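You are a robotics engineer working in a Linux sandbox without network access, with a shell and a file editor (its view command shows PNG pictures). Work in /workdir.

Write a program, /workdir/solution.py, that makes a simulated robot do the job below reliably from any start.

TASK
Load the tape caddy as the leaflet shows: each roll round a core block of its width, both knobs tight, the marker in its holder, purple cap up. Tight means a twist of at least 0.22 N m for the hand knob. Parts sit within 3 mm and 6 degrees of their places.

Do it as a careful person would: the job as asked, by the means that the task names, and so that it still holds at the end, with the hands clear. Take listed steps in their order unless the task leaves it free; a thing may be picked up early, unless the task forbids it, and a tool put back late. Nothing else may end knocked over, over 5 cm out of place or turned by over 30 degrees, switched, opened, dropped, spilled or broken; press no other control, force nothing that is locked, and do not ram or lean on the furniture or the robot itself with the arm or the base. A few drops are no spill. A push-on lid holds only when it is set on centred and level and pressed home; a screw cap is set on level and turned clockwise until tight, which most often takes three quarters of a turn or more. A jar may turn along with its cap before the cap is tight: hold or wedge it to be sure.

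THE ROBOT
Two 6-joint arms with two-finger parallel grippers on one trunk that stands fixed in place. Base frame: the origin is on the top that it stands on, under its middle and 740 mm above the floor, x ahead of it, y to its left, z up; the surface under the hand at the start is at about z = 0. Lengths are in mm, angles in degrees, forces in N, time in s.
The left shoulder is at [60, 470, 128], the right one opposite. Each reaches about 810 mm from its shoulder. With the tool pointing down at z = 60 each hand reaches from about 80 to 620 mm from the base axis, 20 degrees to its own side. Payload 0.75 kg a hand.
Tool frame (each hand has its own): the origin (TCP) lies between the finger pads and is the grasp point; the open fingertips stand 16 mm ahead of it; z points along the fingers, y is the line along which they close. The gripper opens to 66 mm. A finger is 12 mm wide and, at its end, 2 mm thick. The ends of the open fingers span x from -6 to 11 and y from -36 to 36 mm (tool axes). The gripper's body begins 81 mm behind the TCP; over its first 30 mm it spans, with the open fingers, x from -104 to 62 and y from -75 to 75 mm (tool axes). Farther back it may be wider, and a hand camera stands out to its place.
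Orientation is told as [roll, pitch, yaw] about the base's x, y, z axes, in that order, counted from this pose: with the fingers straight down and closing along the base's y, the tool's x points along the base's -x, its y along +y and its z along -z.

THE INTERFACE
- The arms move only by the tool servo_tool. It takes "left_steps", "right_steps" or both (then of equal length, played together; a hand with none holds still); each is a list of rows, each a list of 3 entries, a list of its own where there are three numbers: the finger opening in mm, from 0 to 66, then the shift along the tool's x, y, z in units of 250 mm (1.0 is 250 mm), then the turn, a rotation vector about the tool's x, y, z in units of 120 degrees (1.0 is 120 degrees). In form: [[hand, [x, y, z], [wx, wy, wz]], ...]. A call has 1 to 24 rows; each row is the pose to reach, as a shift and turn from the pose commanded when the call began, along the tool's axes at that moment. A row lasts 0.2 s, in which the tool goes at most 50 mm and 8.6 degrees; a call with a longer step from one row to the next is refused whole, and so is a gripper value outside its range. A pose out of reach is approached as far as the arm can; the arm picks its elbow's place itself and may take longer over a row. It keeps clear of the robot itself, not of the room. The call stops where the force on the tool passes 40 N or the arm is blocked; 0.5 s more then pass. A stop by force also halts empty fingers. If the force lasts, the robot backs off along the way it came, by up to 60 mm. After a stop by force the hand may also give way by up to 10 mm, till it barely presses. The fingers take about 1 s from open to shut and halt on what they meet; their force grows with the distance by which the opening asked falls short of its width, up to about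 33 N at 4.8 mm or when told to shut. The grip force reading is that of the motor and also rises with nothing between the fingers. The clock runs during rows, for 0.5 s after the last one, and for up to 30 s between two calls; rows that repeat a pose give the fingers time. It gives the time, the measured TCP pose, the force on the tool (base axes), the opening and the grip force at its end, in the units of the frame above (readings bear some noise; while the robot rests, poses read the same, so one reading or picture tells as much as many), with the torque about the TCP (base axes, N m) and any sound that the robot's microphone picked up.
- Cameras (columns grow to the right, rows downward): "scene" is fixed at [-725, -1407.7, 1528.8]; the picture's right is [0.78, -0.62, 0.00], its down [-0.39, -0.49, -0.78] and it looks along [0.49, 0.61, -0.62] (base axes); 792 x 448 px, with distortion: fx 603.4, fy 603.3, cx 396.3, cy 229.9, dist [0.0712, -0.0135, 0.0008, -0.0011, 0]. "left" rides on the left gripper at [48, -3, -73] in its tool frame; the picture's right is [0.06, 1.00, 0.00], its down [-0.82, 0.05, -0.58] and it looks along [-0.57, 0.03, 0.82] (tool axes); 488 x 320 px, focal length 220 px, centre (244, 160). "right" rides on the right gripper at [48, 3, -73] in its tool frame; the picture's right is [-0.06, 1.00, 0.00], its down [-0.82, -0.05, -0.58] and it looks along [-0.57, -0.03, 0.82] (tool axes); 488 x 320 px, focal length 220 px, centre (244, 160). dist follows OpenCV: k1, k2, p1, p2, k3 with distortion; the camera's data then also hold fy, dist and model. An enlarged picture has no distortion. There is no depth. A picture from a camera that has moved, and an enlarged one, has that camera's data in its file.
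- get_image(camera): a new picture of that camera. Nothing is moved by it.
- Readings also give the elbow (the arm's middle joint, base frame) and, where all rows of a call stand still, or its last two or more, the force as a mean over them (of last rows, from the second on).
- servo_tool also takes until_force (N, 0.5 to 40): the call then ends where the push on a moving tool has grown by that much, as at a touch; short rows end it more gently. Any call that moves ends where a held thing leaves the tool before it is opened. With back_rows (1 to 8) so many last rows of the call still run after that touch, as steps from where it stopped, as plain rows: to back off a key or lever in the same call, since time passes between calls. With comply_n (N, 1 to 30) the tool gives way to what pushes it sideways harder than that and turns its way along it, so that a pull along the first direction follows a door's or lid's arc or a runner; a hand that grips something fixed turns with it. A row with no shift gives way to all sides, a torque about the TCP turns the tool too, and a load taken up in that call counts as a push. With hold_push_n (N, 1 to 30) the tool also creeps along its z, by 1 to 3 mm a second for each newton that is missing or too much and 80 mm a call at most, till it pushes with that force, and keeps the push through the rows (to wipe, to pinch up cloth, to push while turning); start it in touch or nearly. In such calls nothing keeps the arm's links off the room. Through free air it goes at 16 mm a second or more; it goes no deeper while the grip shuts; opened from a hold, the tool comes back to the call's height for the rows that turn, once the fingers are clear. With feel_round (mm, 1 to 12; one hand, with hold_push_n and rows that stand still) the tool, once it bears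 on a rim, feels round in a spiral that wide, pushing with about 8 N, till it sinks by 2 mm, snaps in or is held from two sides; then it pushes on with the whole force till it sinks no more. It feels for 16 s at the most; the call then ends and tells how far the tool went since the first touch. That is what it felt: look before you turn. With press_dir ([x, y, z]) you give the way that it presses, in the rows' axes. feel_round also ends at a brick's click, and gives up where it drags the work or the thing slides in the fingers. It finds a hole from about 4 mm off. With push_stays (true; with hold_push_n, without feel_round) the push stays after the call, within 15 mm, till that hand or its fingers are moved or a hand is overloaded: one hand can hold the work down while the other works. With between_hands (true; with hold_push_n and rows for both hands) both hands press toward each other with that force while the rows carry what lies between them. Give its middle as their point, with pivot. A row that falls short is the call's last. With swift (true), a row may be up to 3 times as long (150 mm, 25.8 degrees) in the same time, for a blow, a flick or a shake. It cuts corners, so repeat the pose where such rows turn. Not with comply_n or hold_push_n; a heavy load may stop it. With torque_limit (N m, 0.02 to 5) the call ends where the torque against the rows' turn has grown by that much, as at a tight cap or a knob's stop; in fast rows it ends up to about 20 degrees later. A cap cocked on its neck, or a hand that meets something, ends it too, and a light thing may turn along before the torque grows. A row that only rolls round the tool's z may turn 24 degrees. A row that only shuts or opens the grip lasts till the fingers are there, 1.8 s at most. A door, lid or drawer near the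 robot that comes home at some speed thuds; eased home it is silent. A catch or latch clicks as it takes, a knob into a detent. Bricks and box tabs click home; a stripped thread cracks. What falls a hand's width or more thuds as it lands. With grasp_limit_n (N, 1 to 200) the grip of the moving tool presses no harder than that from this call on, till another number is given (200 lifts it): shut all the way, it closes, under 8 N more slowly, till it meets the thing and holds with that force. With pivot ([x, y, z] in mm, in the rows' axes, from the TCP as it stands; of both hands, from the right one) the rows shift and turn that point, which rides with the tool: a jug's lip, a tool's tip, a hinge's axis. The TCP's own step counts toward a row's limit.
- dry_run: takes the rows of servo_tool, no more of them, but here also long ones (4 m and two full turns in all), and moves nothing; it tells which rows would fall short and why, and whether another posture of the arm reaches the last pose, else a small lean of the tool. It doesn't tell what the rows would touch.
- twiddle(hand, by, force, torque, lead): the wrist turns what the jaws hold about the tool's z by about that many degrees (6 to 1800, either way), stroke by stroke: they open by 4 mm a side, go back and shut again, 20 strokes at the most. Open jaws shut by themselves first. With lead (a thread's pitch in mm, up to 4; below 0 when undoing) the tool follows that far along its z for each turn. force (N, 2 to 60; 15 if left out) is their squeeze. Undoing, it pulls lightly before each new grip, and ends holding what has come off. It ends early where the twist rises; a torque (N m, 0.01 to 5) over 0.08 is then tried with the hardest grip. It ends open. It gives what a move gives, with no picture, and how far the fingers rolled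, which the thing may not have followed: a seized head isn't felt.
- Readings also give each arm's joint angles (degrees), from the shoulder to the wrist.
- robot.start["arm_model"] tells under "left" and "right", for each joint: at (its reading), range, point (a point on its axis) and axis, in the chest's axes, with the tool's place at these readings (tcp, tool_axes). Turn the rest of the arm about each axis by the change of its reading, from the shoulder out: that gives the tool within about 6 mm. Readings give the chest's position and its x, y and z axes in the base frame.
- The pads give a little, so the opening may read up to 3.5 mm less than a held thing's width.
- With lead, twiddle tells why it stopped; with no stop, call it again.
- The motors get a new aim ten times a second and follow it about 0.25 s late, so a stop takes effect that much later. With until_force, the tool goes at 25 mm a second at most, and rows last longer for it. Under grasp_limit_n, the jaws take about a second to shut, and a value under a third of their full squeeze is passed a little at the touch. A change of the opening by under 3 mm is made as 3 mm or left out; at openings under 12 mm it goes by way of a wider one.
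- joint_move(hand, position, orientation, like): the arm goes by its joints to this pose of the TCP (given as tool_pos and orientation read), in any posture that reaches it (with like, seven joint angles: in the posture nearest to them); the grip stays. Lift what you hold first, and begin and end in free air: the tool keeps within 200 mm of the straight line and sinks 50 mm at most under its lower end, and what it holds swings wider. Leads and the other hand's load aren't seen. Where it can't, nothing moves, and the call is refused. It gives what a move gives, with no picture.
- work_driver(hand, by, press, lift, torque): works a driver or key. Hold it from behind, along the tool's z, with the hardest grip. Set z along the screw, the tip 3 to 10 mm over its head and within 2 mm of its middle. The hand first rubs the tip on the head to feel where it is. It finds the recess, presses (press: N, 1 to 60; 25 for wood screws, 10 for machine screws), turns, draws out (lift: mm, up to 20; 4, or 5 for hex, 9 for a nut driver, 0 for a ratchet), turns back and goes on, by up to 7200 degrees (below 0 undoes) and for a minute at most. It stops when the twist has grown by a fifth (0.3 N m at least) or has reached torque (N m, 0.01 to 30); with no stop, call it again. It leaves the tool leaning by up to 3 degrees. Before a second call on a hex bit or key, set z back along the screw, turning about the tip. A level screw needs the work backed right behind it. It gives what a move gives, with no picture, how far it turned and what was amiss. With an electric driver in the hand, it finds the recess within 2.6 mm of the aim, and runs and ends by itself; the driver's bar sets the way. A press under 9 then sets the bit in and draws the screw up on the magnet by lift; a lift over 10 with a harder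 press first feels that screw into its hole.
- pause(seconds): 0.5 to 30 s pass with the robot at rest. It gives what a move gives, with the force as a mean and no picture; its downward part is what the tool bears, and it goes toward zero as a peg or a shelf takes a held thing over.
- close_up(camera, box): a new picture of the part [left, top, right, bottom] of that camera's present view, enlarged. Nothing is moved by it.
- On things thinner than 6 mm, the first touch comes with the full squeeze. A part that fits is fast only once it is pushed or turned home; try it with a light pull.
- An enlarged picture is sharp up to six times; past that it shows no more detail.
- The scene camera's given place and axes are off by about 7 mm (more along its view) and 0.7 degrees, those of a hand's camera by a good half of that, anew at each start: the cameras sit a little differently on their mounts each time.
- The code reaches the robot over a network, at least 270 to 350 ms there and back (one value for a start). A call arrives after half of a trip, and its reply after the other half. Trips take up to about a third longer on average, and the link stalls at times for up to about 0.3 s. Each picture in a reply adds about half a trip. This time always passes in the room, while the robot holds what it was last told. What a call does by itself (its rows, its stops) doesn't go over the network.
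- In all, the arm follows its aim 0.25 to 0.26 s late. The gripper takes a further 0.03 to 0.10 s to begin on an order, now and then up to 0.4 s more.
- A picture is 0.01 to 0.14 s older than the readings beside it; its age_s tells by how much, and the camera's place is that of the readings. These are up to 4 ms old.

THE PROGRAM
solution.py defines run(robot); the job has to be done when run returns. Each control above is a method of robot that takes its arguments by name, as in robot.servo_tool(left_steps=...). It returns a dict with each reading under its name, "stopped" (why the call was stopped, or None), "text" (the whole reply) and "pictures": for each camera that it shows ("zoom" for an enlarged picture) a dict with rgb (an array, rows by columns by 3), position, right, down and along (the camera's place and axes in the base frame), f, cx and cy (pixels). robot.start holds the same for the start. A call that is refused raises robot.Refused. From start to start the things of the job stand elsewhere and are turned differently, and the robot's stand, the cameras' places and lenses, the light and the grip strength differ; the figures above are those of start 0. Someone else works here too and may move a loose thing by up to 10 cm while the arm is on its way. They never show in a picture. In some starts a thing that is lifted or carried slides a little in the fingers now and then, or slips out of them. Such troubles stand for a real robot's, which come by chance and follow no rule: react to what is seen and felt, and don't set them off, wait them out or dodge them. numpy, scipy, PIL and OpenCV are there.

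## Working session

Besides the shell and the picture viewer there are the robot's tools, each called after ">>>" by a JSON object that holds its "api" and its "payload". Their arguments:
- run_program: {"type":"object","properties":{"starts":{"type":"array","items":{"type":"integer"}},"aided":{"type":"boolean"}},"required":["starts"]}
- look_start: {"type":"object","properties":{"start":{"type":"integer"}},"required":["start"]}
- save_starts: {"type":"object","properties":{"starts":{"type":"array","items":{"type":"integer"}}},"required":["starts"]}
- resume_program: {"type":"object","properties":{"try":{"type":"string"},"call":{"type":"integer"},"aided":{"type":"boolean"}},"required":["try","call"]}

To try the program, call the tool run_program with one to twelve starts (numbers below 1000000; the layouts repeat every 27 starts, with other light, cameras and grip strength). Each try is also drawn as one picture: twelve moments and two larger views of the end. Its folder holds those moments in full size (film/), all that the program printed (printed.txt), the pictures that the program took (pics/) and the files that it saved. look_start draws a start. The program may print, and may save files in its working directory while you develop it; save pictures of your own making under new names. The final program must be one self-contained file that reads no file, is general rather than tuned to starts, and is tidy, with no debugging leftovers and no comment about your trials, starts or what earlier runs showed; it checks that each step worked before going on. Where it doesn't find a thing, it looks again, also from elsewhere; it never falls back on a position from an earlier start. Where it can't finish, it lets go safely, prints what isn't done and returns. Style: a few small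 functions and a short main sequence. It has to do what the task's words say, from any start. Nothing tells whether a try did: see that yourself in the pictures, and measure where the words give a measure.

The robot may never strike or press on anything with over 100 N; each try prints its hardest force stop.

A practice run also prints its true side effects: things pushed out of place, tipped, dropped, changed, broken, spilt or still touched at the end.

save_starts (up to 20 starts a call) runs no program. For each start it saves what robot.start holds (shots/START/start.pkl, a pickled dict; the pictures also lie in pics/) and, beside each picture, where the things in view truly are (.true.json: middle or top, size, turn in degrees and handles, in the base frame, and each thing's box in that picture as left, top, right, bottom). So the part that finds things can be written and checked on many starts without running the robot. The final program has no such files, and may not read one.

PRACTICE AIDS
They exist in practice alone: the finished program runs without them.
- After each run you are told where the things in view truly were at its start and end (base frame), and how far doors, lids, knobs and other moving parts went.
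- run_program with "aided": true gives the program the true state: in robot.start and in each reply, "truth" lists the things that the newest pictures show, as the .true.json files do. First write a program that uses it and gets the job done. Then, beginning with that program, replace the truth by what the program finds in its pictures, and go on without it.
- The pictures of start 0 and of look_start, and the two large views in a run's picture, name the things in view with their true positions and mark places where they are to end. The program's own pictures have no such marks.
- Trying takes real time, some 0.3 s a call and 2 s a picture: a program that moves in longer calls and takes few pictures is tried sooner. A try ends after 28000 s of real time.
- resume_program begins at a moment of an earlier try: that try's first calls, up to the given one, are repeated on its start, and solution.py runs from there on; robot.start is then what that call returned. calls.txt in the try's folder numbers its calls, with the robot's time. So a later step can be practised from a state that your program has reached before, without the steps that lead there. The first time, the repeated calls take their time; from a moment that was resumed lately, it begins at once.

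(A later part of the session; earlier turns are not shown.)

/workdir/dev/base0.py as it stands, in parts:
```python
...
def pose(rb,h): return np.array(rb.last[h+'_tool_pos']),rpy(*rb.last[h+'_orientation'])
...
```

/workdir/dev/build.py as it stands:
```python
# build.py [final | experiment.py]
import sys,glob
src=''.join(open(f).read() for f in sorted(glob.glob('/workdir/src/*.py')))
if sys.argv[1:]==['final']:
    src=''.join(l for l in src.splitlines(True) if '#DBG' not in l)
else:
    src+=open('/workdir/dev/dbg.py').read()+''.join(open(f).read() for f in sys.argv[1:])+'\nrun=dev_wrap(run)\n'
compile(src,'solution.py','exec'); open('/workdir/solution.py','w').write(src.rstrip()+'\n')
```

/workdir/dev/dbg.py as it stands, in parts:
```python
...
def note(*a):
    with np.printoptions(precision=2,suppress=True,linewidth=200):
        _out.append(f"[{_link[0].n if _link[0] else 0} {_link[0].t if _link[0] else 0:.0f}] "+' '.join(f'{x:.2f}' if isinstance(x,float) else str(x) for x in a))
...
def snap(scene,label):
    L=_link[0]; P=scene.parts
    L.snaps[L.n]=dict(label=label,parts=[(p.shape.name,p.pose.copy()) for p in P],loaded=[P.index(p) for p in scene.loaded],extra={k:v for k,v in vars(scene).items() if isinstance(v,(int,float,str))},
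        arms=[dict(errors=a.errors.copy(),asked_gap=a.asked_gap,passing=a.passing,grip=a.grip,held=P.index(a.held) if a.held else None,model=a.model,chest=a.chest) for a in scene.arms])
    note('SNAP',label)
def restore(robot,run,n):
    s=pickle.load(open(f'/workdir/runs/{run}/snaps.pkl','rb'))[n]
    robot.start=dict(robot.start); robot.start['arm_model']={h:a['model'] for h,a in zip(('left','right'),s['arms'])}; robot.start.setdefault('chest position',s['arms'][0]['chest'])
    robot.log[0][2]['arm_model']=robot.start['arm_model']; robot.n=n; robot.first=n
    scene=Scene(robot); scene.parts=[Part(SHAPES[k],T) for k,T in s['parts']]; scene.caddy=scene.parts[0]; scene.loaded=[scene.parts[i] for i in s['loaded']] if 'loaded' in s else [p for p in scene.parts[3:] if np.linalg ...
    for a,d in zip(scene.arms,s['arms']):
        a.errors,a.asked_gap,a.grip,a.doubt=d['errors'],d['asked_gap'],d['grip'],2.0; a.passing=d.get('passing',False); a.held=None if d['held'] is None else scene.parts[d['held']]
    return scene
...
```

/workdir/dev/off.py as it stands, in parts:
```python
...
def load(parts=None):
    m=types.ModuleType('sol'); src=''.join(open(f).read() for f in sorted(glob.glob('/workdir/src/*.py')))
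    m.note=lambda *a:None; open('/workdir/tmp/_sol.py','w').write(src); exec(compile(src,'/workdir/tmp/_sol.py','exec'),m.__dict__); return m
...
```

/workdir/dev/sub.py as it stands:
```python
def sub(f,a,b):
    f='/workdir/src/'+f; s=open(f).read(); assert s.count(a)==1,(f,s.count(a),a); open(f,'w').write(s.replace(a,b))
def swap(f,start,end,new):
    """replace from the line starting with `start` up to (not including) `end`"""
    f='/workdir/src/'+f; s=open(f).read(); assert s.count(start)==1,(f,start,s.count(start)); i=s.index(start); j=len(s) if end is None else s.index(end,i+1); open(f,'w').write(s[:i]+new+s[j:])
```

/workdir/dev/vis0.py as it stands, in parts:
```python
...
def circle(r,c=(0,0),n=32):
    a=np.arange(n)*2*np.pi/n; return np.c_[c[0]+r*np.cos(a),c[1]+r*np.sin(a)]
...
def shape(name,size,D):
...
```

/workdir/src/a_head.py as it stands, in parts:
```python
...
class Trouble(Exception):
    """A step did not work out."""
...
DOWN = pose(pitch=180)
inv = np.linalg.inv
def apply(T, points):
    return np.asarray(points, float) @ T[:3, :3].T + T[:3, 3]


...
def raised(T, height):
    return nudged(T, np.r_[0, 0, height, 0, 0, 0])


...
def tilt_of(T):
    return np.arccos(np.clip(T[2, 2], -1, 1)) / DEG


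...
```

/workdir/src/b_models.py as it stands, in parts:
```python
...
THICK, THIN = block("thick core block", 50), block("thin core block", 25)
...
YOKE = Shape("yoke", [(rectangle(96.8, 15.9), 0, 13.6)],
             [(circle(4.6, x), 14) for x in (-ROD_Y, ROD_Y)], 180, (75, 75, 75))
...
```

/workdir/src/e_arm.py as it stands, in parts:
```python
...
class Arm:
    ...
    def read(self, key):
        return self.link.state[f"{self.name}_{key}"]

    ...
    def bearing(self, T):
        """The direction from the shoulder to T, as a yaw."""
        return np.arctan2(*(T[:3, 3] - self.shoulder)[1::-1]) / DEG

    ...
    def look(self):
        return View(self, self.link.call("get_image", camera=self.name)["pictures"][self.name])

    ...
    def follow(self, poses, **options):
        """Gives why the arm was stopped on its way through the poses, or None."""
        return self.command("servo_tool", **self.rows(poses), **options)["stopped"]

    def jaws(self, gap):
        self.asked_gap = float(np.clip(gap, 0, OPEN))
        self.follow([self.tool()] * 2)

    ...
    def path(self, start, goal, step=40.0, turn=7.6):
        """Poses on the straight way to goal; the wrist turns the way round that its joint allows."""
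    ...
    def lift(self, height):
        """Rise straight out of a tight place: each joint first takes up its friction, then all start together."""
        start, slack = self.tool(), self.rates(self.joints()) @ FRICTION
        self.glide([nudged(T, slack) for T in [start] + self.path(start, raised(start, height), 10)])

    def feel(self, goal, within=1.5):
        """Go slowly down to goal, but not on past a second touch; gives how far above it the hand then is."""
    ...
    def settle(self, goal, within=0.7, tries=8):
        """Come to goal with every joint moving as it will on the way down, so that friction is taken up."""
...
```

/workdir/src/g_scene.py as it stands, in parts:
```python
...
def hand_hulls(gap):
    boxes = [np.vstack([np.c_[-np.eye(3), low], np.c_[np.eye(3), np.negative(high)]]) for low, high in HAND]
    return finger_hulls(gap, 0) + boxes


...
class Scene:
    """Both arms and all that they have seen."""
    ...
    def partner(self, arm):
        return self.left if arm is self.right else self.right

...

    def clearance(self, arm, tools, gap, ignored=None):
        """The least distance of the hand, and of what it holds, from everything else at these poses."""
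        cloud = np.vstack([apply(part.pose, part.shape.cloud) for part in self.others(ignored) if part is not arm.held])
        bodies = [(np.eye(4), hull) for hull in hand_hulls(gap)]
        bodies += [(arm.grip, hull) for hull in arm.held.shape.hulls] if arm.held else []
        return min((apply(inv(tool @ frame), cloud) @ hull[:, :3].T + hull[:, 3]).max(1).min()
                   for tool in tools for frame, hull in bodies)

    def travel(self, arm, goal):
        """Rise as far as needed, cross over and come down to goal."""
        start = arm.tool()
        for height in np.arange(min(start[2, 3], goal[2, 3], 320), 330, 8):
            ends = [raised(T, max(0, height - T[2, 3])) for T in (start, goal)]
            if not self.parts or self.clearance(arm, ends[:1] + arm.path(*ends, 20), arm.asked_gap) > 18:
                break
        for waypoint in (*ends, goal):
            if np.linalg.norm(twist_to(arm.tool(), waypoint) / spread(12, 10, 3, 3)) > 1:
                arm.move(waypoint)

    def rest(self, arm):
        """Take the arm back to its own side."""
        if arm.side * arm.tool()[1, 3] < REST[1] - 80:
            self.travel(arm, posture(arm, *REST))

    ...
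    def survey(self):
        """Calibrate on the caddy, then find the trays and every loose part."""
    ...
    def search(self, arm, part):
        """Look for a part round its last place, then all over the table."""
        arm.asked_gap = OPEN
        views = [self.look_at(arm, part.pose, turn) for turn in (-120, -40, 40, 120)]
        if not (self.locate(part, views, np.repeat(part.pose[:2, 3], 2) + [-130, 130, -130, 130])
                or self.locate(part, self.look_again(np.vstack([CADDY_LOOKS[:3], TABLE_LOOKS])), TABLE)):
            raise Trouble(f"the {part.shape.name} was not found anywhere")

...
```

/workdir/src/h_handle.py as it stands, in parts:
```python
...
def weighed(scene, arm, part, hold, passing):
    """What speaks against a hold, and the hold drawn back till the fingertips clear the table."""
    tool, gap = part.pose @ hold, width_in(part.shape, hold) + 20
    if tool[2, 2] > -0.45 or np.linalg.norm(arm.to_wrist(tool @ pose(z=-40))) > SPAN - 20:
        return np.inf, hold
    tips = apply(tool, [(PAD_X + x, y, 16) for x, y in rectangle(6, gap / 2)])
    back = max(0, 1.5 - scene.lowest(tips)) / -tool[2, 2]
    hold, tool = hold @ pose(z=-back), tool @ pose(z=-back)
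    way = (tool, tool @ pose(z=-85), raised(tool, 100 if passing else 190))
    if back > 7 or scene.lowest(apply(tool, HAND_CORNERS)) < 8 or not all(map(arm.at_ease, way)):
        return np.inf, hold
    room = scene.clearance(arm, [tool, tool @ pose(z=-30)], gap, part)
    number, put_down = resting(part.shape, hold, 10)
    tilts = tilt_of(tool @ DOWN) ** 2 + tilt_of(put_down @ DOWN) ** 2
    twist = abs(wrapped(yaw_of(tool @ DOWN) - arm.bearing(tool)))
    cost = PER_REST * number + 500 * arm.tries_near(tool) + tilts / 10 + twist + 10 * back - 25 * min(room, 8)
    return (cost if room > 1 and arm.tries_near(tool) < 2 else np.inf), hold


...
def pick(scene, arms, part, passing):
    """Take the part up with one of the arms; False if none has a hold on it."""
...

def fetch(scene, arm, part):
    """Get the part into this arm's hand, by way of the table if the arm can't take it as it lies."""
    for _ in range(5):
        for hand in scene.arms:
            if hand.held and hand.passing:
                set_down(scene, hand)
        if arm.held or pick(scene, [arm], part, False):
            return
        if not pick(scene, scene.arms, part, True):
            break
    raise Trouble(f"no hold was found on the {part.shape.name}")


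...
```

View /workdir/runs/041_start14/film.png

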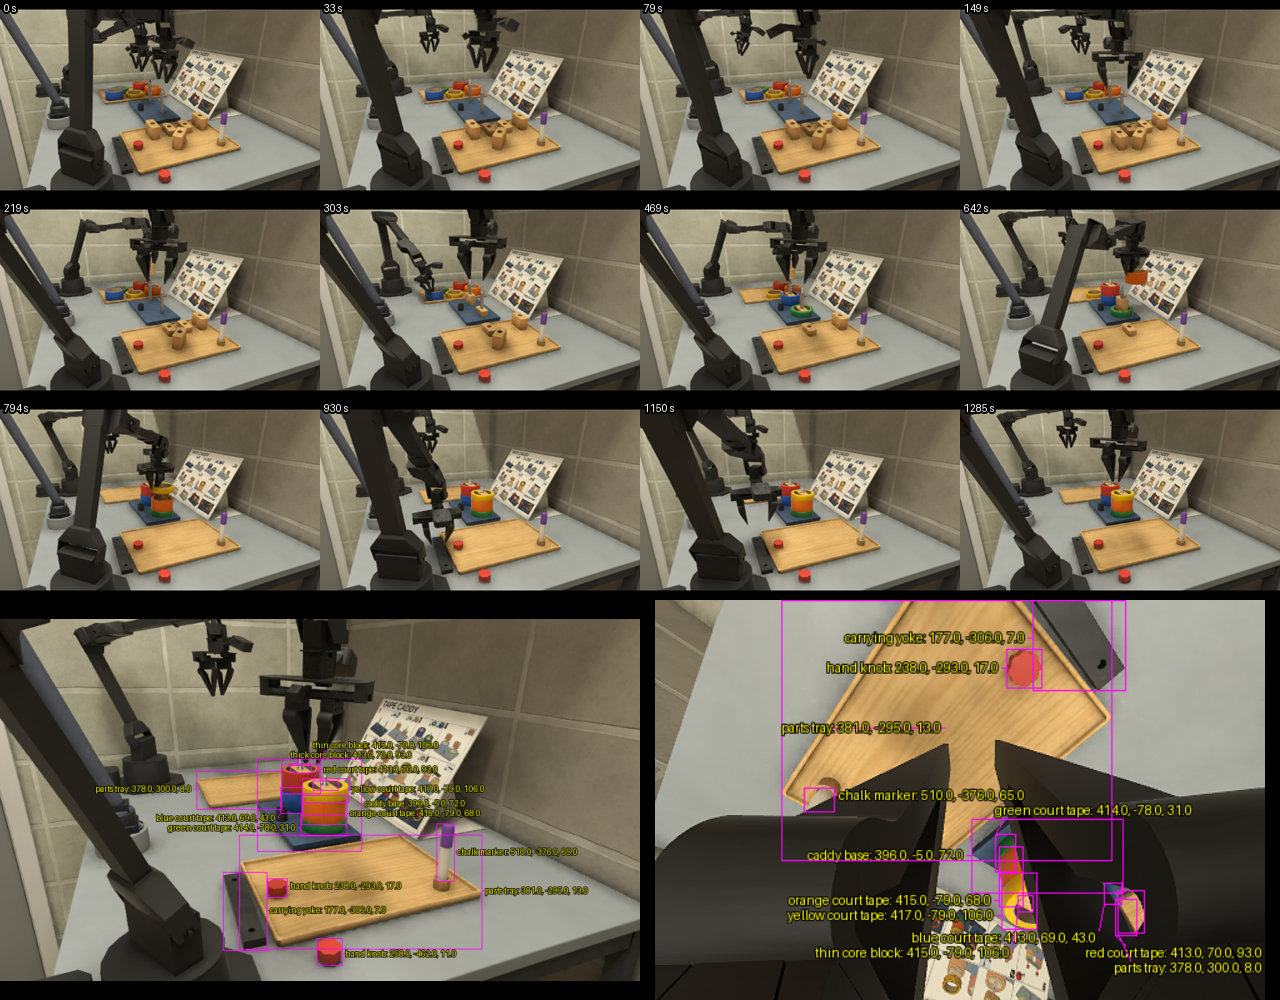

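```bash
cd /workdir/dev && python3 - <<'E'
from sub import *
swap('g_scene.py','    def clearance(self, arm, tools, gap, ignored=None):','    def travel(','''    def room(self, bodies, *ignored):
        """The least distance of convex bodies (pose, bounding planes) from the parts."""
        cloud = np.vstack([apply(part.pose, part.shape.cloud) for part in self.parts if part not in ignored])
        return min((apply(inv(T), cloud) @ hull[:, :3].T + hull[:, 3]).max(1).min() for T, hull in bodies)

    def clearance(self, arm, tools, gap, ignored=None):
        """The least distance of the hand, and of what it holds, from everything else at these poses."""
        bodies = list(product(tools, hand_hulls(gap)))
        if arm.held:
            bodies += product([tool @ arm.grip for tool in tools], arm.held.shape.hulls)
        return self.room(bodies, arm.held, ignored)

''')
sub('h_handle.py','''    room = scene.clearance(arm, [tool, tool @ pose(z=-30)], gap, part)
''','''    room = min(scene.clearance(arm, [tool, tool @ pose(z=-30)], gap - shut, part) for shut in (0, 9, 18))
''')
sub('h_handle.py','''def fetch(scene, arm, part):
''','''def draw_free(scene, part):
    """Slide a part that leaves the fingers no room to where it has more, with the fingertips pressed on its top."""
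    def room_along(way):
        return sum(scene.room([(pose(*share * way) @ part.pose, part.shape.hulls[0])], part) for share in (0.2, 0.5, 1))

    way = pose(*max(circle(30), key=room_along))
    spot = pose(*apply(part.pose, [0.2 * part.shape.radius, 0, part.shape.top]))
    arm = scene.left if spot[1, 3] > 0 else scene.right
    tool = spot @ pose(yaw=arm.bearing(spot)) @ DOWN @ pose(z=-16)
    note("draw", way[:2, 3], tool[:3, 3])  #DBG
    scene.rest(scene.partner(arm))
    arm.jaws(0)
    scene.travel(arm, raised(tool, 50))
    arm.settle(raised(tool, 10), within=2)
    arm.feel(raised(tool, -3), within=4.5)
    snap(scene, "touching")  #DBG
    arm.follow([arm.tool()] * 6 + arm.path(arm.tool(), way @ arm.tool(), 2), hold_push_n=5)
    note("drawn", arm.tool()[:3, 3], arm.read("ft_force"))  #DBG
    arm.lift(25)
    scene.search(arm, part)


def fetch(scene, arm, part):
''')
sub('h_handle.py','''        if not pick(scene, scene.arms, part, True):
            break
''','''        if not pick(scene, scene.arms, part, True):
            draw_free(scene, part)
''')
open('e22.py','w').write('''
_run=run
def run(robot):
    y=[t for t in robot.start["truth"] if "yoke" in t["name"]]
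    if not y or y[0]["centre"][0]>200: return _run(robot)
    scene=Scene(robot); scene.survey(); snap(scene,"surveyed")
    yoke=[p for p in scene.parts if p.shape is YOKE][0]
    fetch(scene,scene.right,yoke)
''')
E
cd /workdir; python3 dev/build.py dev/e22.py
```

```text
(no output)
```

>>> {"api": "run_program", "payload": {"starts": [14,41,68], "aided": true}}

```text
start 14: the program ran to its end; ended at 194 s after 91 calls; force stops 0; side effects: caddy yoke is still touched; picture: runs/042_start14/film.png
truly, at the start (base frame, mm): caddy base middle [395.0, -5.0, 72.0], turned -89.0 degrees; thick core block middle [373.0, -329.0, 31.0], turned -133.0 degrees; blue court tape middle [263.0, 240.0, 31.0], turned -90.0 degrees; thin core block middle [446.0, -235.0, 19.0], turned -90.0 degrees; green court tape middle [320.0, 360.0, 19.0], turned -90.0 degrees; thick core block middle [310.0, -235.0, 31.0], turned -90.0 degrees; red court tape middle [453.0, 360.0, 31.0], turned -90.0 degrees; thick core block middle [514.0, -235.0, 31.0], turned -90.0 degrees; orange court tape middle [493.0, 240.0, 31.0], turned -90.0 degrees; thin core block middle [378.0, -235.0, 19.0], turned -90.0 degrees; yellow court tape middle [378.0, 240.0, 19.0], turned -90.0 degrees; carrying yoke middle [177.0, -306.0, 7.0], turned -92.0 degrees; chalk marker middle [508.0, -380.0, 65.0], turned -90.0 degrees; hand knob middle [235.0, -299.0, 17.0], turned 96.0 degrees; hand knob middle [258.0, -462.0, 11.0], turned -92.0 degrees; parts tray middle [378.0, -300.0, 13.0], turned -90.0 degrees
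truly, at the end (base frame, mm): caddy base middle [395.0, -5.0, 72.0], turned -89.0 degrees; thick core block middle [373.0, -329.0, 31.0], turned -133.0 degrees; blue court tape middle [263.0, 240.0, 31.0], turned -90.0 degrees; thin core block middle [446.0, -235.0, 19.0], turned -90.0 degrees; green court tape middle [320.0, 360.0, 19.0], turned -90.0 degrees; thick core block middle [310.0, -235.0, 31.0], turned -90.0 degrees; red court tape middle [453.0, 360.0, 31.0], turned -90.0 degrees; thick core block middle [514.0, -235.0, 31.0], turned -90.0 degrees; orange court tape middle [493.0, 240.0, 31.0], turned -90.0 degrees; thin core block middle [378.0, -235.0, 19.0], turned -90.0 degrees; yellow court tape middle [378.0, 240.0, 19.0], turned -90.0 degrees; carrying yoke middle [155.0, -303.0, 38.0], turned -91.0 degrees; chalk marker middle [508.0, -380.0, 65.0], turned -90.0 degrees; hand knob middle [235.0, -299.0, 17.0], turned 96.0 degrees; hand knob middle [258.0, -462.0, 11.0], turned -92.0 degrees; parts tray middle [378.0, -300.0, 13.0], turned -90.0 degrees

start 41: the program ran to its end; ended at 188 s after 91 calls; force stops 0; side effects: caddy yoke is still touched; picture: runs/042_start41/film.png
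truly, at the start (base frame, mm): caddy base middle [395.0, -5.0, 72.0], turned -89.0 degrees; thick core block middle [373.0, -329.0, 31.0], turned -133.0 degrees; blue court tape middle [263.0, 240.0, 31.0], turned -90.0 degrees; thin core block middle [446.0, -235.0, 19.0], turned -90.0 degrees; green court tape middle [320.0, 360.0, 19.0], turned -90.0 degrees; thick core block middle [310.0, -235.0, 31.0], turned -90.0 degrees; red court tape middle [453.0, 360.0, 31.0], turned -90.0 degrees; thick core block middle [514.0, -235.0, 31.0], turned -90.0 degrees; orange court tape middle [493.0, 240.0, 31.0], turned -90.0 degrees; thin core block middle [378.0, -235.0, 19.0], turned -90.0 degrees; yellow court tape middle [378.0, 240.0, 19.0], turned -90.0 degrees; carrying yoke middle [177.0, -306.0, 7.0], turned -92.0 degrees; chalk marker middle [508.0, -380.0, 65.0], turned -90.0 degrees; hand knob middle [235.0, -299.0, 17.0], turned 96.0 degrees; hand knob middle [258.0, -462.0, 11.0], turned -92.0 degrees; parts tray middle [378.0, -300.0, 13.0], turned -90.0 degrees
truly, at the end (base frame, mm): caddy base middle [395.0, -5.0, 72.0], turned -89.0 degrees; thick core block middle [373.0, -329.0, 31.0], turned -133.0 degrees; blue court tape middle [263.0, 240.0, 31.0], turned -90.0 degrees; thin core block middle [446.0, -235.0, 19.0], turned -90.0 degrees; green court tape middle [320.0, 360.0, 19.0], turned -90.0 degrees; thick core block middle [310.0, -235.0, 31.0], turned -90.0 degrees; red court tape middle [453.0, 360.0, 31.0], turned -90.0 degrees; thick core block middle [514.0, -235.0, 31.0], turned -90.0 degrees; orange court tape middle [493.0, 240.0, 31.0], turned -90.0 degrees; thin core block middle [378.0, -235.0, 19.0], turned -90.0 degrees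; yellow court tape middle [378.0, 240.0, 19.0], turned -90.0 degrees; carrying yoke middle [155.0, -301.0, 40.0], turned -90.0 degrees; chalk marker middle [508.0, -380.0, 65.0], turned -90.0 degrees; hand knob middle [235.0, -299.0, 17.0], turned 96.0 degrees; hand knob middle [258.0, -462.0, 11.0], turned -92.0 degrees; parts tray middle [378.0, -300.0, 13.0], turned -90.0 degrees

start 68: the program ran to its end; ended at 187 s after 91 calls; force stops 0; side effects: caddy yoke is still touched; picture: runs/042_start68/film.png
truly, at the start (base frame, mm): caddy base middle [395.0, -5.0, 72.0], turned -89.0 degrees; thick core block middle [373.0, -329.0, 31.0], turned -133.0 degrees; blue court tape middle [263.0, 240.0, 31.0], turned -90.0 degrees; thin core block middle [446.0, -235.0, 19.0], turned -90.0 degrees; green court tape middle [320.0, 360.0, 19.0], turned -90.0 degrees; thick core block middle [310.0, -235.0, 31.0], turned -90.0 degrees; red court tape middle [453.0, 360.0, 31.0], turned -90.0 degrees; thick core block middle [514.0, -235.0, 31.0], turned -90.0 degrees; orange court tape middle [493.0, 240.0, 31.0], turned -90.0 degrees; thin core block middle [378.0, -235.0, 19.0], turned -90.0 degrees; yellow court tape middle [378.0, 240.0, 19.0], turned -90.0 degrees; carrying yoke middle [176.0, -306.0, 7.0], turned -92.0 degrees; chalk marker middle [508.0, -380.0, 65.0], turned -90.0 degrees; hand knob middle [235.0, -299.0, 17.0], turned 96.0 degrees; hand knob middle [258.0, -462.0, 11.0], turned -92.0 degrees; parts tray middle [378.0, -300.0, 13.0], turned -90.0 degrees
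truly, at the end (base frame, mm): caddy base middle [395.0, -5.0, 72.0], turned -89.0 degrees; thick core block middle [373.0, -329.0, 31.0], turned -133.0 degrees; blue court tape middle [263.0, 240.0, 31.0], turned -90.0 degrees; thin core block middle [446.0, -235.0, 19.0], turned -90.0 degrees; green court tape middle [320.0, 360.0, 19.0], turned -90.0 degrees; thick core block middle [310.0, -235.0, 31.0], turned -90.0 degrees; red court tape middle [453.0, 360.0, 31.0], turned -90.0 degrees; thick core block middle [514.0, -235.0, 31.0], turned -90.0 degrees; orange court tape middle [493.0, 240.0, 31.0], turned -90.0 degrees; thin core block middle [378.0, -235.0, 19.0], turned -90.0 degrees; yellow court tape middle [378.0, 240.0, 19.0], turned -90.0 degrees; carrying yoke middle [154.0, -301.0, 38.0], turned -91.0 degrees; chalk marker middle [508.0, -380.0, 65.0], turned -90.0 degrees; hand knob middle [235.0, -299.0, 17.0], turned 96.0 degrees; hand knob middle [258.0, -462.0, 11.0], turned -92.0 degrees; parts tray middle [378.0, -300.0, 13.0], turned -90.0 degrees
```

```bash
cd /workdir; for r in runs/042*; do echo == $r; sed -n '/SNAP surveyed/,$p' $r/out.txt | grep -v cand | sed -E 's/ +/ /g; s/\[ /[/g; s/stopped in row ([0-9]+).*pose now l/row \1/' | cut -c1-150; done; grep found runs/042_start14/out.txt | head -14 | sed -E 's/ +/ /g'
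```

```text
== runs/042_start14
[63 98] SNAP surveyed
[63 98] draw [-30. 0.] [179.82 -285.48 29.29]
[67 132] settle [0.52 -0.45 0.5 -0.19 -0.32 0.03]
[68 134] stopped right row 4 [179.23 -285.23 28.7 ] [-1.0, -1.8, -0.6]
[68 134] feel [0.59 -0.25 -2.41 -0.12 -0.03 -0.19] [-1.0, -1.8, -0.6]
[68 134] SNAP touching
[69 139] drawn [152.44 -282.79 28.63] [4.7, 2.0, 9.2]
[78 157] found yoke [156.38 -301.22 6.7 ] 0.01 0.92
[78 157] SNAP locate 12 4
[81 157] pick right yoke [157.78 -260.39 19.16] -91.98 15.00 0
[84 183] confirm yoke 0.93 [-1.43 -0.93 0.23 0. -0. -0.01]
[86 185] confirm yoke 0.93 [-0.23 -0.38 0.06 -0. -0. -0.02]
[87 188] feel [0.43 0. -0.95 -0.25 -0.34 0.03] [0.0, -0.1, 3.8]
[88 190] feel [0.1 0.49 0.26 -0.04 -0.07 0.14] [0.0, 1.5, 2.9]
[89 192] gap 31.20 28.80
[91 193] regard yoke 0.87 [2.08 -0.23 4.27 0.38 5.9 -0.09] 31.20
[91 193] max elbow y 493.10
== runs/042_start41
[63 95] SNAP surveyed
[63 95] draw [-30. 0.] [179.88 -285.9 29.21]
[67 128] settle [0.34 -0.22 0.83 0.06 -0.19 0.12]
[68 130] stopped right row 4 [179.39 -285.08 28.87] [0.0, 0.4, 5.0]
[68 130] feel [0.48 -0.81 -2.66 0.05 -0.2 0.21] [0.0, 0.4, 5.0]
[68 130] SNAP touching
[69 135] drawn [151.67 -284.03 29.11] [1.5, 2.2, 3.8]
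[78 153] found yoke [153.94 -302.09 6.6 ] 0.01 0.93
[78 153] SNAP locate 12 4
[81 153] pick right yoke [154.86 -261.21 19.16] -91.30 15.00 0
[84 177] confirm yoke 0.90 [-1.09 -0.51 0.22 0. -0. -0.03]
[86 179] confirm yoke 0.94 [0.05 -0.27 0.09 -0.01 -0. -0. ]
[87 182] feel [0.11 -0.15 -0.6 -0.21 -0.12 0.38] [0.0, 1.0, 1.4]
[88 184] feel [-1.4 0.53 0.12 0.19 0.15 -0.01] [1.0, 0.3, 2.5]
[89 186] gap 31.00 31.10
[91 187] regard yoke 0.89 [1.67 0.51 3.14 0.36 5.86 -0.39] 31.30
[91 187] max elbow y 491.80
== runs/042_start68
[63 94] SNAP surveyed
[63 94] draw [-30. 0.] [179.14 -286.18 29.28]
[67 127] settle [1.17 -0.19 0.34 0.1 -0.04 -0.14]
[68 129] stopped right row 4 [178.72 -285.49 28.96] [-0.5, -0.2, -0.6]
[68 129] feel [0.42 -0.69 -2.68 0.12 -0.18 -0.26] [-0.5, -0.2, -0.6]
[68 129] SNAP touching
[69 134] drawn [152.64 -283.76 29.17] [2.5, 1.4, 9.8]
[78 152] found yoke [154.4 -301.72 6.65] 0.01 0.88
[78 152] SNAP locate 13 4
[81 152] pick right yoke [155.91 -260.88 19.16] -92.12 15.01 0
[84 177] confirm yoke 0.91 [-1.14 -0.67 0.15 0. -0. -0.02]
[86 179] confirm yoke 0.91 [0.22 -0.4 0.03 -0.01 -0. 0.03]
[87 182] feel [-0.34 -1.02 -0.04 -0.24 -0.24 0.36] [-0.3, 1.4, 2.3]
[88 183] feel [-0.59 0.73 0.35 0.27 0.11 -0.06] [-0.1, 0.7, 2.8]
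[89 185] gap 31.10 30.60
[91 187] regard yoke 0.87 [1.92 0.31 3.8 0.37 5.33 -0.17] 31.20
[91 187] max elbow y 493.20
[63 98] found green tape [324.61 361.38 18.01] 0.04 0.92
[63 98] found red tape [457.61 361.21 30.44] 0.00 0.92
[63 98] found thick core block [ 374.76 -329.11 30.49] 0.01 0.91
[63 98] found thin core block [ 379.84 -235.09 18.03] 0.00 0.91
[63 98] found thick core block [ 515.54 -235.82 30.74] 0.01 0.90
[63 98] found orange tape [496.52 240.01 30.61] 0.02 0.88
[63 98] found thick core block [ 311.49 -234.7 30.35] 0.00 0.86
[63 98] found hand knob [ 236.3 -298.27 16.06] 0.00 0.85
[63 98] found thin core block [ 447.69 -235.3 18.18] 0.00 0.84
[63 98] found yoke [ 178.48 -305.02 6.49] 0.00 0.83
[63 98] found blue tape [266.5 240.42 30.9 ] 0.06 0.81
[63 98] found yellow tape [381.94 240.9 17.6 ] 0.02 0.78
[63 98] found hand knob [ 259.37 -461.95 10.28] 0.00 0.78
[63 98] found marker [ 509.84 -380.99 65.04] 0.01 0.69
```

```bash
cd /workdir/dev && python3 - <<'E'
from sub import *
swap('h_handle.py','def draw_free(scene, part):','def fetch(','''def way_out(scene, arm, part):
    """Where fingertips on the top of a hemmed-in block or yoke begin and end, to slide it into the most room."""
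    def room_along(shift):
        return sum(scene.room([(pose(*k * shift) @ part.pose, part.shape.hulls[0])], part) for k in (0.2, 0.5, 1))

    shift, spot = max(circle(30), key=room_along), pose(*apply(part.pose, [20, 0, part.shape.top]))
    if part.shape in (THICK, THIN, YOKE) and tilt_of(part.pose) < 10 and room_along(shift) > 15:
        for turn in (0, 45, -45, 90):
            tool = spot @ pose(yaw=arm.bearing(spot) + turn) @ DOWN @ pose(z=-16)
            way = tool, pose(*shift) @ tool
            if scene.clearance(arm, way, 0, part) > 3 and all(map(arm.reaches, way)):
                return way
    raise Trouble(f"no hold was found on the {part.shape.name}")


def draw_free(scene, part):
    """Slide a part that leaves the fingers no room away from what hems it in, and see where it has got to."""
    arm = scene.left if part.pose[1, 3] > 0 else scene.right
    scene.rest(scene.partner(arm))
    begin, end = way_out(scene, arm, part)
    note("draw", begin[:3, 3], end[:3, 3])  #DBG
    arm.jaws(0)
    scene.travel(arm, raised(begin, 50))
    arm.settle(raised(begin, 10), within=2)
    if arm.feel(raised(begin, -3), within=4.5) < 8:
        arm.follow([arm.tool()] * 6 + arm.path(arm.tool(), end, 2.2), hold_push_n=5)
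    note("drawn", arm.tool()[:3, 3], arm.read("ft_force"))  #DBG
    arm.lift(25)
    scene.search(arm, part)


''')
sub('h_handle.py','''            draw_free(scene, part)
    raise Trouble(f"no hold was found on the {part.shape.name}")''','''            draw_free(scene, part)
    raise Trouble(f"the {part.shape.name} could not be taken up")''')
open('e23.py','w').write('''
def run(robot):
    scene=restore(robot,"042_start14",63)
    for sh,x in ((THICK,310),(THICK,514),(THIN,446)):
        p=min([p for p in scene.parts if p.shape is sh],key=lambda p:abs(p.pose[0,3]-x))
        try: draw_free(scene,p)
        except Trouble as t: note("TROUBLE",t)
''')
E
cd /workdir; python3 dev/build.py dev/e23.py
```

```text
(no output)
```

>>> {"api": "resume_program", "payload": {"try": "042_start14", "call": 63, "aided": true}}

```text
start 14: the program ran to its end; ended at 240 s after 57 calls; force stops 0; side effects: none; picture: runs/043_start14/film.png
truly, at the start (base frame, mm): caddy base middle [395.0, -5.0, 72.0], turned -89.0 degrees; thick core block middle [373.0, -329.0, 31.0], turned -133.0 degrees; blue court tape middle [263.0, 240.0, 31.0], turned -90.0 degrees; thin core block middle [446.0, -235.0, 19.0], turned -90.0 degrees; green court tape middle [320.0, 360.0, 19.0], turned -90.0 degrees; thick core block middle [310.0, -235.0, 31.0], turned -90.0 degrees; red court tape middle [453.0, 360.0, 31.0], turned -90.0 degrees; thick core block middle [514.0, -235.0, 31.0], turned -90.0 degrees; orange court tape middle [493.0, 240.0, 31.0], turned -90.0 degrees; thin core block middle [378.0, -235.0, 19.0], turned -90.0 degrees; yellow court tape middle [378.0, 240.0, 19.0], turned -90.0 degrees; carrying yoke middle [177.0, -306.0, 7.0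], turned -92.0 degrees; chalk marker middle [508.0, -380.0, 65.0], turned -90.0 degrees; hand knob middle [235.0, -299.0, 17.0], turned 96.0 degrees; hand knob middle [258.0, -462.0, 11.0], turned -92.0 degrees; parts tray middle [378.0, -300.0, 13.0], turned -90.0 degrees
truly, at the end (base frame, mm): caddy base middle [395.0, -5.0, 72.0], turned -89.0 degrees; thick core block middle [373.0, -329.0, 31.0], turned -133.0 degrees; blue court tape middle [263.0, 240.0, 31.0], turned -90.0 degrees; thin core block middle [449.0, -258.0, 19.0], turned -90.0 degrees; green court tape middle [320.0, 360.0, 19.0], turned -90.0 degrees; thick core block middle [307.0, -245.0, 31.0], turned -90.0 degrees; red court tape middle [453.0, 360.0, 31.0], turned -90.0 degrees; thick core block middle [511.0, -245.0, 31.0], turned -89.0 degrees; orange court tape middle [493.0, 240.0, 31.0], turned -90.0 degrees; thin core block middle [378.0, -235.0, 19.0], turned -90.0 degrees; yellow court tape middle [378.0, 240.0, 19.0], turned -90.0 degrees; carrying yoke middle [177.0, -306.0, 7.0], turned -92.0 degrees; chalk marker middle [508.0, -380.0, 65.0], turned -90.0 degrees; hand knob middle [235.0, -299.0, 17.0], turned 96.0 degrees; hand knob middle [258.0, -462.0, 11.0], turned -92.0 degrees; parts tray middle [378.0, -300.0, 13.0], turned -90.0 degrees
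```

```bash
cd /workdir; grep -v cand runs/043_start14/out.txt | sed -E 's/ +/ /g; s/\[ /[/g; s/stopped in row ([0-9]+).*pose now l/row \1/' | cut -c1-150; python3 - <<'E'
import pickle
log=pickle.load(open('/workdir/runs/043_start14/log.pkl','rb'))
for i,(n,k,r) in enumerate(log):
    if 'hold_push_n' in k:
        for j in (i-1,i,i+1):
            r=log[j][2]
            print(j,r['right_tool_pos'],[(t['centre'],t.get('size')) for t in r.get('truth',[]) if 'block' in t['name'] and abs(t['centre'][0]-r['right_tool_pos'][0])<45 and t['centre'][1]>-300])
E
```

```text
[65 99] draw [312.28 -254.03 71.15] [306.43 -283.46 71.15]
[69 112] settle [0.23 0.4 -0.19 0.19 -0.26 -0.35]
[70 113] feel [0.28 -0.79 -2.49 0.04 -0.25 0.14] [-1.2, -1.6, 10.8]
[72 120] drawn [307.74 -279.47 73.03] [4.3, 2.6, 8.6]
[81 137] found thick core block [309.1 -243.91 30.61] 0.00 0.90
[81 137] SNAP locate 9 4
[83 137] draw [516.35 -214.26 71.54] [513.41 -244.11 71.54]
[87 160] settle [0.76 -1.36 -1.59 -0.42 0.17 0.28]
[88 162] feel [0.86 -0.77 -2.7 -0.07 0.14 0.36] [1.5, 0.2, 11.9]
[90 169] drawn [508.9 -231.46 71.34] [6.0, 7.2, 7.8]
[101 189] found thick core block [513.5 -244.75 30.79] 0.00 0.93
[101 189] SNAP locate 7 4
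[103 189] draw [448.43 -254.24 46.48] [451.37 -284.1 46.48]
[107 212] settle [0.47 -0.08 -1.2 -0.06 0.29 -0.04]
[108 214] feel [0.09 -0.79 -2.69 -0.11 0.15 -0.05] [-1.5, -2.1, 8.1]
[110 220] drawn [449.74 -271.65 45.93] [5.5, 6.1, 7.7]
[120 239] found thin core block [451.56 -258.05 18.05] 0.00 0.95
[120 239] SNAP locate 11 4
[120 239] max elbow y 461.10
8 [310.4, -253.8, 71.8] [([310.0, -235.0, 31.0], [74.0, 34.0, 50.0])]
9 [306.0, -279.9, 74.2] [([307.0, -251.0, 41.0], [74.0, 34.0, 50.0])]
10 [304.5, -282.3, 98.6] [([307.0, -245.0, 31.0], [74.0, 34.0, 50.0])]
26 [513.8, -213.8, 71.6] [([514.0, -235.0, 31.0], [74.0, 34.0, 50.0])]
27 [507.1, -231.8, 71.8] [([511.0, -245.0, 31.0], [74.0, 34.0, 50.0])]
28 [511.3, -245.6, 95.5] [([511.0, -245.0, 31.0], [74.0, 34.0, 50.0])]
46 [446.0, -254.0, 46.8] [([446.0, -235.0, 19.0], [74.0, 34.0, 25.0])]
47 [448.0, -271.9, 46.8] [([448.0, -253.0, 19.0], [74.0, 34.0, 25.0])]
48 [449.9, -282.5, 71.5] [([449.0, -258.0, 19.0], [74.0, 34.0, 25.0])]
```

```bash
cd /workdir/dev && python3 - <<'E'
from sub import *
swap('h_handle.py','def way_out(scene, arm, part):','def draw_free(','''def way_out(scene, arm, part):
    """Where fingertips on the top of a hemmed-in block or yoke begin and end, to slide it into the most room."""
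    def room_along(shift):
        return sum(scene.room([(part.pose @ pose(*k * shift), part.shape.hulls[0])], part) for k in (0.2, 0.5, 1))

    shift = max(circle(30)[::32 if part.shape is THICK else 2], key=room_along)  # a thick block would tip sideways
    spot = part.pose @ pose(np.copysign(20, -shift[0]), 0, part.shape.top)
    if part.shape in (THICK, THIN, YOKE) and tilt_of(spot) < 10 and room_along(shift) > 15:
        for turn in (0, 45, -45, 90):
            way = [pose(*T[:3, 3], arm.bearing(spot) + turn) @ DOWN @ pose(z=-16) for T in (spot, spot @ pose(*shift))]
            if scene.clearance(arm, way, 0, part) > 3 and all(map(arm.reaches, way)):
                return way
    raise Trouble(f"no hold was found on the {part.shape.name}")


''')
E
cd /workdir; python3 dev/build.py dev/e23.py
```

```text
(no output)
```

>>> {"api": "resume_program", "payload": {"try": "042_start14", "call": 63, "aided": true}}

```text
start 14: the program ran to its end; ended at 244 s after 59 calls; force stops 0; side effects: none; picture: runs/044_start14/film.png
truly, at the start (base frame, mm): caddy base middle [395.0, -5.0, 72.0], turned -89.0 degrees; thick core block middle [373.0, -329.0, 31.0], turned -133.0 degrees; blue court tape middle [263.0, 240.0, 31.0], turned -90.0 degrees; thin core block middle [446.0, -235.0, 19.0], turned -90.0 degrees; green court tape middle [320.0, 360.0, 19.0], turned -90.0 degrees; thick core block middle [310.0, -235.0, 31.0], turned -90.0 degrees; red court tape middle [453.0, 360.0, 31.0], turned -90.0 degrees; thick core block middle [514.0, -235.0, 31.0], turned -90.0 degrees; orange court tape middle [493.0, 240.0, 31.0], turned -90.0 degrees; thin core block middle [378.0, -235.0, 19.0], turned -90.0 degrees; yellow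 court tape middle [378.0, 240.0, 19.0], turned -90.0 degrees; carrying yoke middle [177.0, -306.0, 7.0], turned -92.0 degrees; chalk marker middle [508.0, -380.0, 65.0], turned -90.0 degrees; hand knob middle [235.0, -299.0, 17.0], turned 96.0 degrees; hand knob middle [258.0, -462.0, 11.0], turned -92.0 degrees; parts tray middle [378.0, -300.0, 13.0], turned -90.0 degrees
truly, at the end (base frame, mm): caddy base middle [395.0, -5.0, 72.0], turned -89.0 degrees; thick core block middle [373.0, -329.0, 31.0], turned -133.0 degrees; blue court tape middle [263.0, 240.0, 31.0], turned -90.0 degrees; thin core block middle [448.0, -251.0, 19.0], turned -89.0 degrees; green court tape middle [320.0, 360.0, 19.0], turned -90.0 degrees; thick core block middle [310.0, -248.0, 31.0], turned -89.0 degrees; red court tape middle [453.0, 360.0, 31.0], turned -90.0 degrees; thick core block middle [513.0, -243.0, 31.0], turned -89.0 degrees; orange court tape middle [493.0, 240.0, 31.0], turned -90.0 degrees; thin core block middle [378.0, -235.0, 19.0], turned -90.0 degrees; yellow court tape middle [378.0, 240.0, 19.0], turned -90.0 degrees; carrying yoke middle [177.0, -306.0, 7.0], turned -92.0 degrees; chalk marker middle [508.0, -380.0, 65.0], turned -90.0 degrees; hand knob middle [235.0, -299.0, 17.0], turned 96.0 degrees; hand knob middle [258.0, -462.0, 11.0], turned -92.0 degrees; parts tray middle [378.0, -300.0, 13.0], turned -90.0 degrees
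```

```bash
cd /workdir; python3 - <<'E'
import pickle
log=pickle.load(open('/workdir/runs/044_start14/log.pkl','rb'))
for i,(n,k,r) in enumerate(log):
    if 'hold_push_n' in k:
        for j in (i-1,i,i+1):
            r=log[j][2]
            print(j,r['right_tool_pos'],[(t['centre']) for t in r.get('truth',[]) if 'block' in t['name'] and abs(t['centre'][0]-r['right_tool_pos'][0])<45 and t['centre'][1]>-300])
E
python3 - <<'E'
import json,glob
for f in sorted(glob.glob('/workdir/runs/041_start17/pics/*.json')):
    d=json.load(open(f))
    print(f.split('/')[-1][:5],[round(x) for x in d.get('position',[])],end='; ')
E
```

```text
8 [310.5, -214.2, 71.7] [[310.0, -235.0, 31.0]]
9 [308.7, -236.7, 71.7] [[310.0, -247.0, 31.0]]
10 [311.0, -244.1, 97.0] [[310.0, -248.0, 31.0]]
26 [513.7, -213.3, 71.8] [[514.0, -235.0, 31.0]]
27 [509.3, -230.4, 71.9] [[512.0, -242.0, 31.0]]
28 [513.7, -245.9, 94.7] [[513.0, -243.0, 31.0]]
46 [447.2, -214.1, 47.0] [[446.0, -235.0, 19.0]]
47 [447.9, -231.9, 46.8] [[448.0, -250.0, 19.0]]
48 [451.4, -242.4, 71.3] [[448.0, -251.0, 19.0]]
000_l [232, 82, 344]; 000_r [236, -206, 365]; 000_s [-136, -947, 961]; 003_r [200, -84, 321]; 006_r [311, -194, 310]; 008_r [384, -149, 291]; 010_r [415, -115, 272]; 013_r [380, -229, 264]; 016_r [308, -85, 281]; 018_r [223, 6, 266]; 021_r [211, -43, 285]; 023_r [156, -118, 321]; 025_r [179, -266, 345]; 028_r [269, -291, 354]; 030_r [381, -326, 304]; 033_r [346, -260, 329]; 037_r [311, -450, 334]; 040_r [372, -319, 332]; 042_l [202, 92, 320]; 045_l [313, 187, 312]; 047_l [389, 143, 275]; 049_l [415, 110, 268]; 052_l [382, 222, 263]; 055_l [314, 82, 277]; 057_l [230, -2, 248]; 060_l [212, 48, 291]; 062_l [159, 122, 320]; 065_l [188, 270, 336]; 067_l [273, 291, 348]; 069_l [382, 330, 302]; 072_l [344, 265, 328];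 076_l [318, 444, 329]; 079_l [367, 316, 326]; 084_r [177, -456, 206]; 087_r [173, -458, 156]; 093_r [175, -456, 156]; 109_l [197, 91, 177]; 112_l [200, 72, 131]; 119_l [195, 61, 128]; 122_l [351, 150, 269]; 129_l [410, 151, 244]; 135_l [409, 149, 235]; 141_r [439, -337, 172]; 143_r [448, -326, 123]; 148_r [442, -310, 120]; 153_r [344, -138, 255]; 164_r [401, -142, 233]; 170_r [402, -142, 238]; 177_l [135, 212, 184]; 179_l [148, 205, 141]; 185_l [162, 205, 141]; 188_l [436, 145, 269]; 192_l [366, 149, 173]; 198_l [364, 148, 233]; 203_l [238, 336, 185]; 205_l [237, 339, 136]; 210_l [235, 337, 133]; 222_r [129, -111, 142]; 224_r [135, -86, 103]; 230_r [142, -68, 103]; 234_r [429, -145, 236]; 238_r [358, -145, 121]; 244_r [358, -144, 231]; 248_r [250, -286, 216]; 250_r [250, -287, 168]; 255_r [251, -286, 162]; 268_l [201, 90, 177]; 271_l [200, 68, 134]; 276_l [197, 60, 127]; 278_l [351, 156, 273]; 285_l [412, 151, 243]; 289_l [411, 151, 247]; 294_l [408, 150, 236]; 301_r [512, -340, 190]; 303_r [511, -324, 143]; 308_r [510, -311, 138]; 311_r [341, -138, 273]; 318_r [401, -140, 253]; 324_r [399, -139, 238]; 330_l [329, 339, 184]; 332_l [341, 335, 139]; 337_l [353, 331, 138]; 340_l [436, 151, 269]; 348_l [366, 153, 222]; 354_l [365, 154, 235]; 359_l [412, 214, 212]; 361_l [408, 214, 159]; 367_l [412, 214, 152]; 382_r [138, -96, 180]; 384_r [141, -76, 140]; 390_r [144, -67, 134]; 394_r [431, -140, 260]; 400_r [358, -141, 200]; 406_r [356, -139, 238]; 410_r [376, -337, 168]; 412_r [373, -326, 127]; 417_r [376, -310, 120]; 421_r [340, -137, 253]; 425_r [403, -140, 230]; 431_r [402, -139, 241]; 437_l [277, 244, 175]; 439_l [280, 240, 128]; 444_l [284, 237, 126]; 457_r [135, -99, 153]; 459_r [138, -78, 113]; 464_r [143, -63, 112]; 467_r [431, -143, 247]; 472_r [357, -141, 201]; 479_r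 [357, -141, 237]; 483_r [223, -315, 172]; 485_r [233, -317, 123]; 490_r [246, -317, 120]; 493_r [367, -103, 256]; 501_r [402, -103, 229]; 506_r [399, -104, 259]; 510_r [107, -368, 184]; 512_r [108, -371, 135]; 517_r [107, -369, 133]; 530_l [193, 39, 180]; 532_l [193, 38, 132]; 537_l [193, 41, 123]; 540_l [385, 43, 268]; 545_l [420, 43, 244]; 559_l [426, 46, 230]; 569_l [395, 41, 231]; 580_l [393, 45, 235]; 587_l [393, 44, 238]; 598_l [394, 41, 225]; 608_l [395, 42, 224]; 620_l [394, 40, 225]; 631_l [395, 42, 224]; 643_l [397, 41, 220]; 655_r [134, -278, 186]; 657_r [133, -276, 135]; 662_r [130, -278, 133]; 664_r [427, -60, 273]; 670_r [462, -68, 269]; 672_r [441, -66, 260]; 683_r [466, -77, 244]; 692_r [469, -76, 236]; 694_r [461, -84, 264]; 707_r [174, -42, 187]; 709_r [176, -39, 141]; 715_r [172, -42, 134]; 718_r [430, -65, 268]; 725_r [464, -64, 246]; 737_r [457, -56, 231]; 747_r [456, -93, 237]; 754_r [457, -94, 236]; 761_r [456, -94, 238]; 768_r [455, -94, 236]; 776_r [457, -93, 238]; 785_r [454, -90, 232]; 792_r [455, -91, 233]; 799_r [455, -91, 232]; 809_r [426, -394, 255]; 811_r [434, -393, 220]; 816_r [447, -394, 273]; 820_r [264, -39, 234]; 827_r [296, -44, 223]; 836_r [295, -44, 244]; 
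```

```bash
cd /workdir; cat > dev/d51.py <<'E'
# calls of an unaided run, with the pictures' numbers and camera places: d51.py run picfrom picto
import json,glob,sys
run=sys.argv[1]; a,b=int(sys.argv[2]),int(sys.argv[3])
pics=[f for f in sorted(glob.glob(run+'/pics/*.json')) if '/000_' not in f]; k=0; cur=0
for l in open(run+'/calls.txt'):
    l=l.strip(); x=''
    if 'get_image' in l:
        cur=int(pics[k].split('/')[-1].split('_')[0]); x=pics[k].split('/')[-1]+str([round(v) for v in json.load(open(pics[k]))['position']]); k+=1
    if a<=cur<=b: print(l.replace('servo_tool','').replace('get_image',''),x,end='\n' if x else '| ')
E
python3 dev/d51.py runs/041_start17 655 707; echo; python3 dev/d51.py runs/041_start17 79 112; cat dev/mont.py
```

```text
599 1119.3 s  655_right.json[134, -278, 186]
600 1121.2 s  | 601 1121.6 s  657_right.json[133, -276, 135]
602 1124.0 s  | 603 1125.6 s  | 604 1127.2 s  | 605 1129.1 s  | 606 1129.4 s  662_right.json[130, -278, 133]
607 1134.3 s  | 608 1134.6 s  664_right.json[427, -60, 273]
609 1137.0 s  | 610 1139.5 s  | 611 1142.0 s  | 612 1144.5 s  | 613 1146.2 s  | 614 1146.6 s  670_right.json[462, -68, 269]
615 1148.4 s  | 616 1148.7 s  672_right.json[441, -66, 260]
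617 1151.1 s  | 618 1153.6 s  | 619 1156.1 s  | 620 1158.6 s  | 621 1161.0 s  | 622 1163.5 s  | 623 1166.0 s  | 624 1168.5 s  | 625 1170.9 s  | 626 1171.3 s  683_right.json[466, -77, 244]
627 1174.0 s  | 628 1176.7 s  | 629 1179.2 s  | 630 1181.7 s  | 631 1184.1 s  | 632 1186.6 s  | 633 1189.1 s  | 634 1191.6 s  | 635 1192.0 s  692_right.json[469, -76, 236]
636 1193.9 s  | 637 1194.3 s  694_right.json[461, -84, 264]
638 1195.0 s dry_run | 639 1198.9 s  | 640 1200.6 s  | 641 1203.6 s  | 642 1205.1 s  | 643 1206.6 s  | 644 1208.2 s  | 645 1208.6 s dry_run | 646 1209.0 s dry_run | 647 1210.3 s  | 648 1212.5 s  | 649 1213.8 s  | 650 1214.2 s  707_right.json[174, -42, 187]
651 1216.0 s  | 
63 97.7 s  079_left.json[367, 316, 326]
64 128.1 s dry_run | 65 128.5 s dry_run | 66 134.2 s  | 67 134.7 s  084_right.json[177, -456, 206]
68 136.5 s  | 69 136.9 s  087_right.json[173, -458, 156]
70 139.4 s  | 71 140.9 s  | 72 142.5 s  | 73 144.4 s  | 74 144.7 s  093_right.json[175, -456, 156]
75 145.6 s dry_run | 76 147.7 s  | 77 151.3 s  | 78 152.7 s  | 79 154.4 s  | 80 156.8 s  | 81 158.3 s  | 82 160.0 s  | 83 161.5 s  | 84 164.8 s  | 85 165.2 s dry_run | 86 165.6 s dry_run | 87 169.0 s  | 88 169.3 s  109_left.json[197, 91, 177]
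89 171.2 s  | 90 171.6 s  112_left.json[200, 72, 131]
91 174.3 s  | 92 175.5 s  | 93 177.0 s  | 94 178.7 s  | 95 180.5 s  | import sys,cv2,numpy as np,os
def mont(files,out,cols=4,w=400):
    ims=[]
    for f in files:
        im=cv2.imread(f) if isinstance(f,str) else f
        im=cv2.resize(im,(w,int(w*im.shape[0]/im.shape[1])),interpolation=cv2.INTER_AREA)
        if isinstance(f,str): cv2.putText(im,os.path.basename(f)[:-4],(4,16),0,.5,(0,255,255),1)
        ims.append(im)
    h=max(i.shape[0] for i in ims)
    ims=[np.pad(i,((0,h-i.shape[0]),(0,0),(0,0))) for i in ims]
    while len(ims)%cols: ims.append(np.zeros_like(ims[0]))
    cv2.imwrite(out,np.vstack([np.hstack(ims[i:i+cols]) for i in range(0,len(ims),cols)]))
if __name__=='__main__': mont(sys.argv[3:],'tmp/m.png',int(sys.argv[1]),int(sys.argv[2]))
```

```bash
cd /workdir; p=runs/041_start17/pics; python3 dev/mont.py 4 400 $p/662_right.png $p/664_right.png $p/670_right.png $p/672_right.png $p/683_right.png $p/692_right.png $p/694_right.png $p/725_right.png; python3 - <<'E'
import json
for n in (664,670,672,683,692,694,718,725):
    d=json.load(open(f'/workdir/runs/041_start17/pics/{n}_right.json')); print(n,d['position'],d['right'],d['along'])
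E
```

```text
664 [427.2, -59.8, 272.7] [0.1188, -0.9924, -0.0313] [-0.6379, -0.0522, -0.7683]
670 [461.8, -67.8, 268.6] [0.1472, -0.989, -0.0141] [-0.6373, -0.0839, -0.766]
672 [440.7, -65.8, 260.0] [0.0415, -0.9991, 0.0105] [-0.7085, -0.0368, -0.7047]
683 [466.5, -77.0, 244.5] [0.0315, -0.9995, -0.0013] [-0.7075, -0.0214, -0.7064]
692 [469.0, -76.3, 235.9] [0.034, -0.9994, 0.0037] [-0.7186, -0.027, -0.6949]
694 [461.2, -84.1, 264.4] [0.0436, -0.999, -0.0005] [-0.7111, -0.0307, -0.7024]
718 [430.5, -65.1, 267.9] [0.12, -0.9924, -0.0252] [-0.626, -0.0559, -0.7778]
725 [464.2, -63.8, 245.9] [0.1381, -0.9903, -0.0154] [-0.6381, -0.0771, -0.7661]
```

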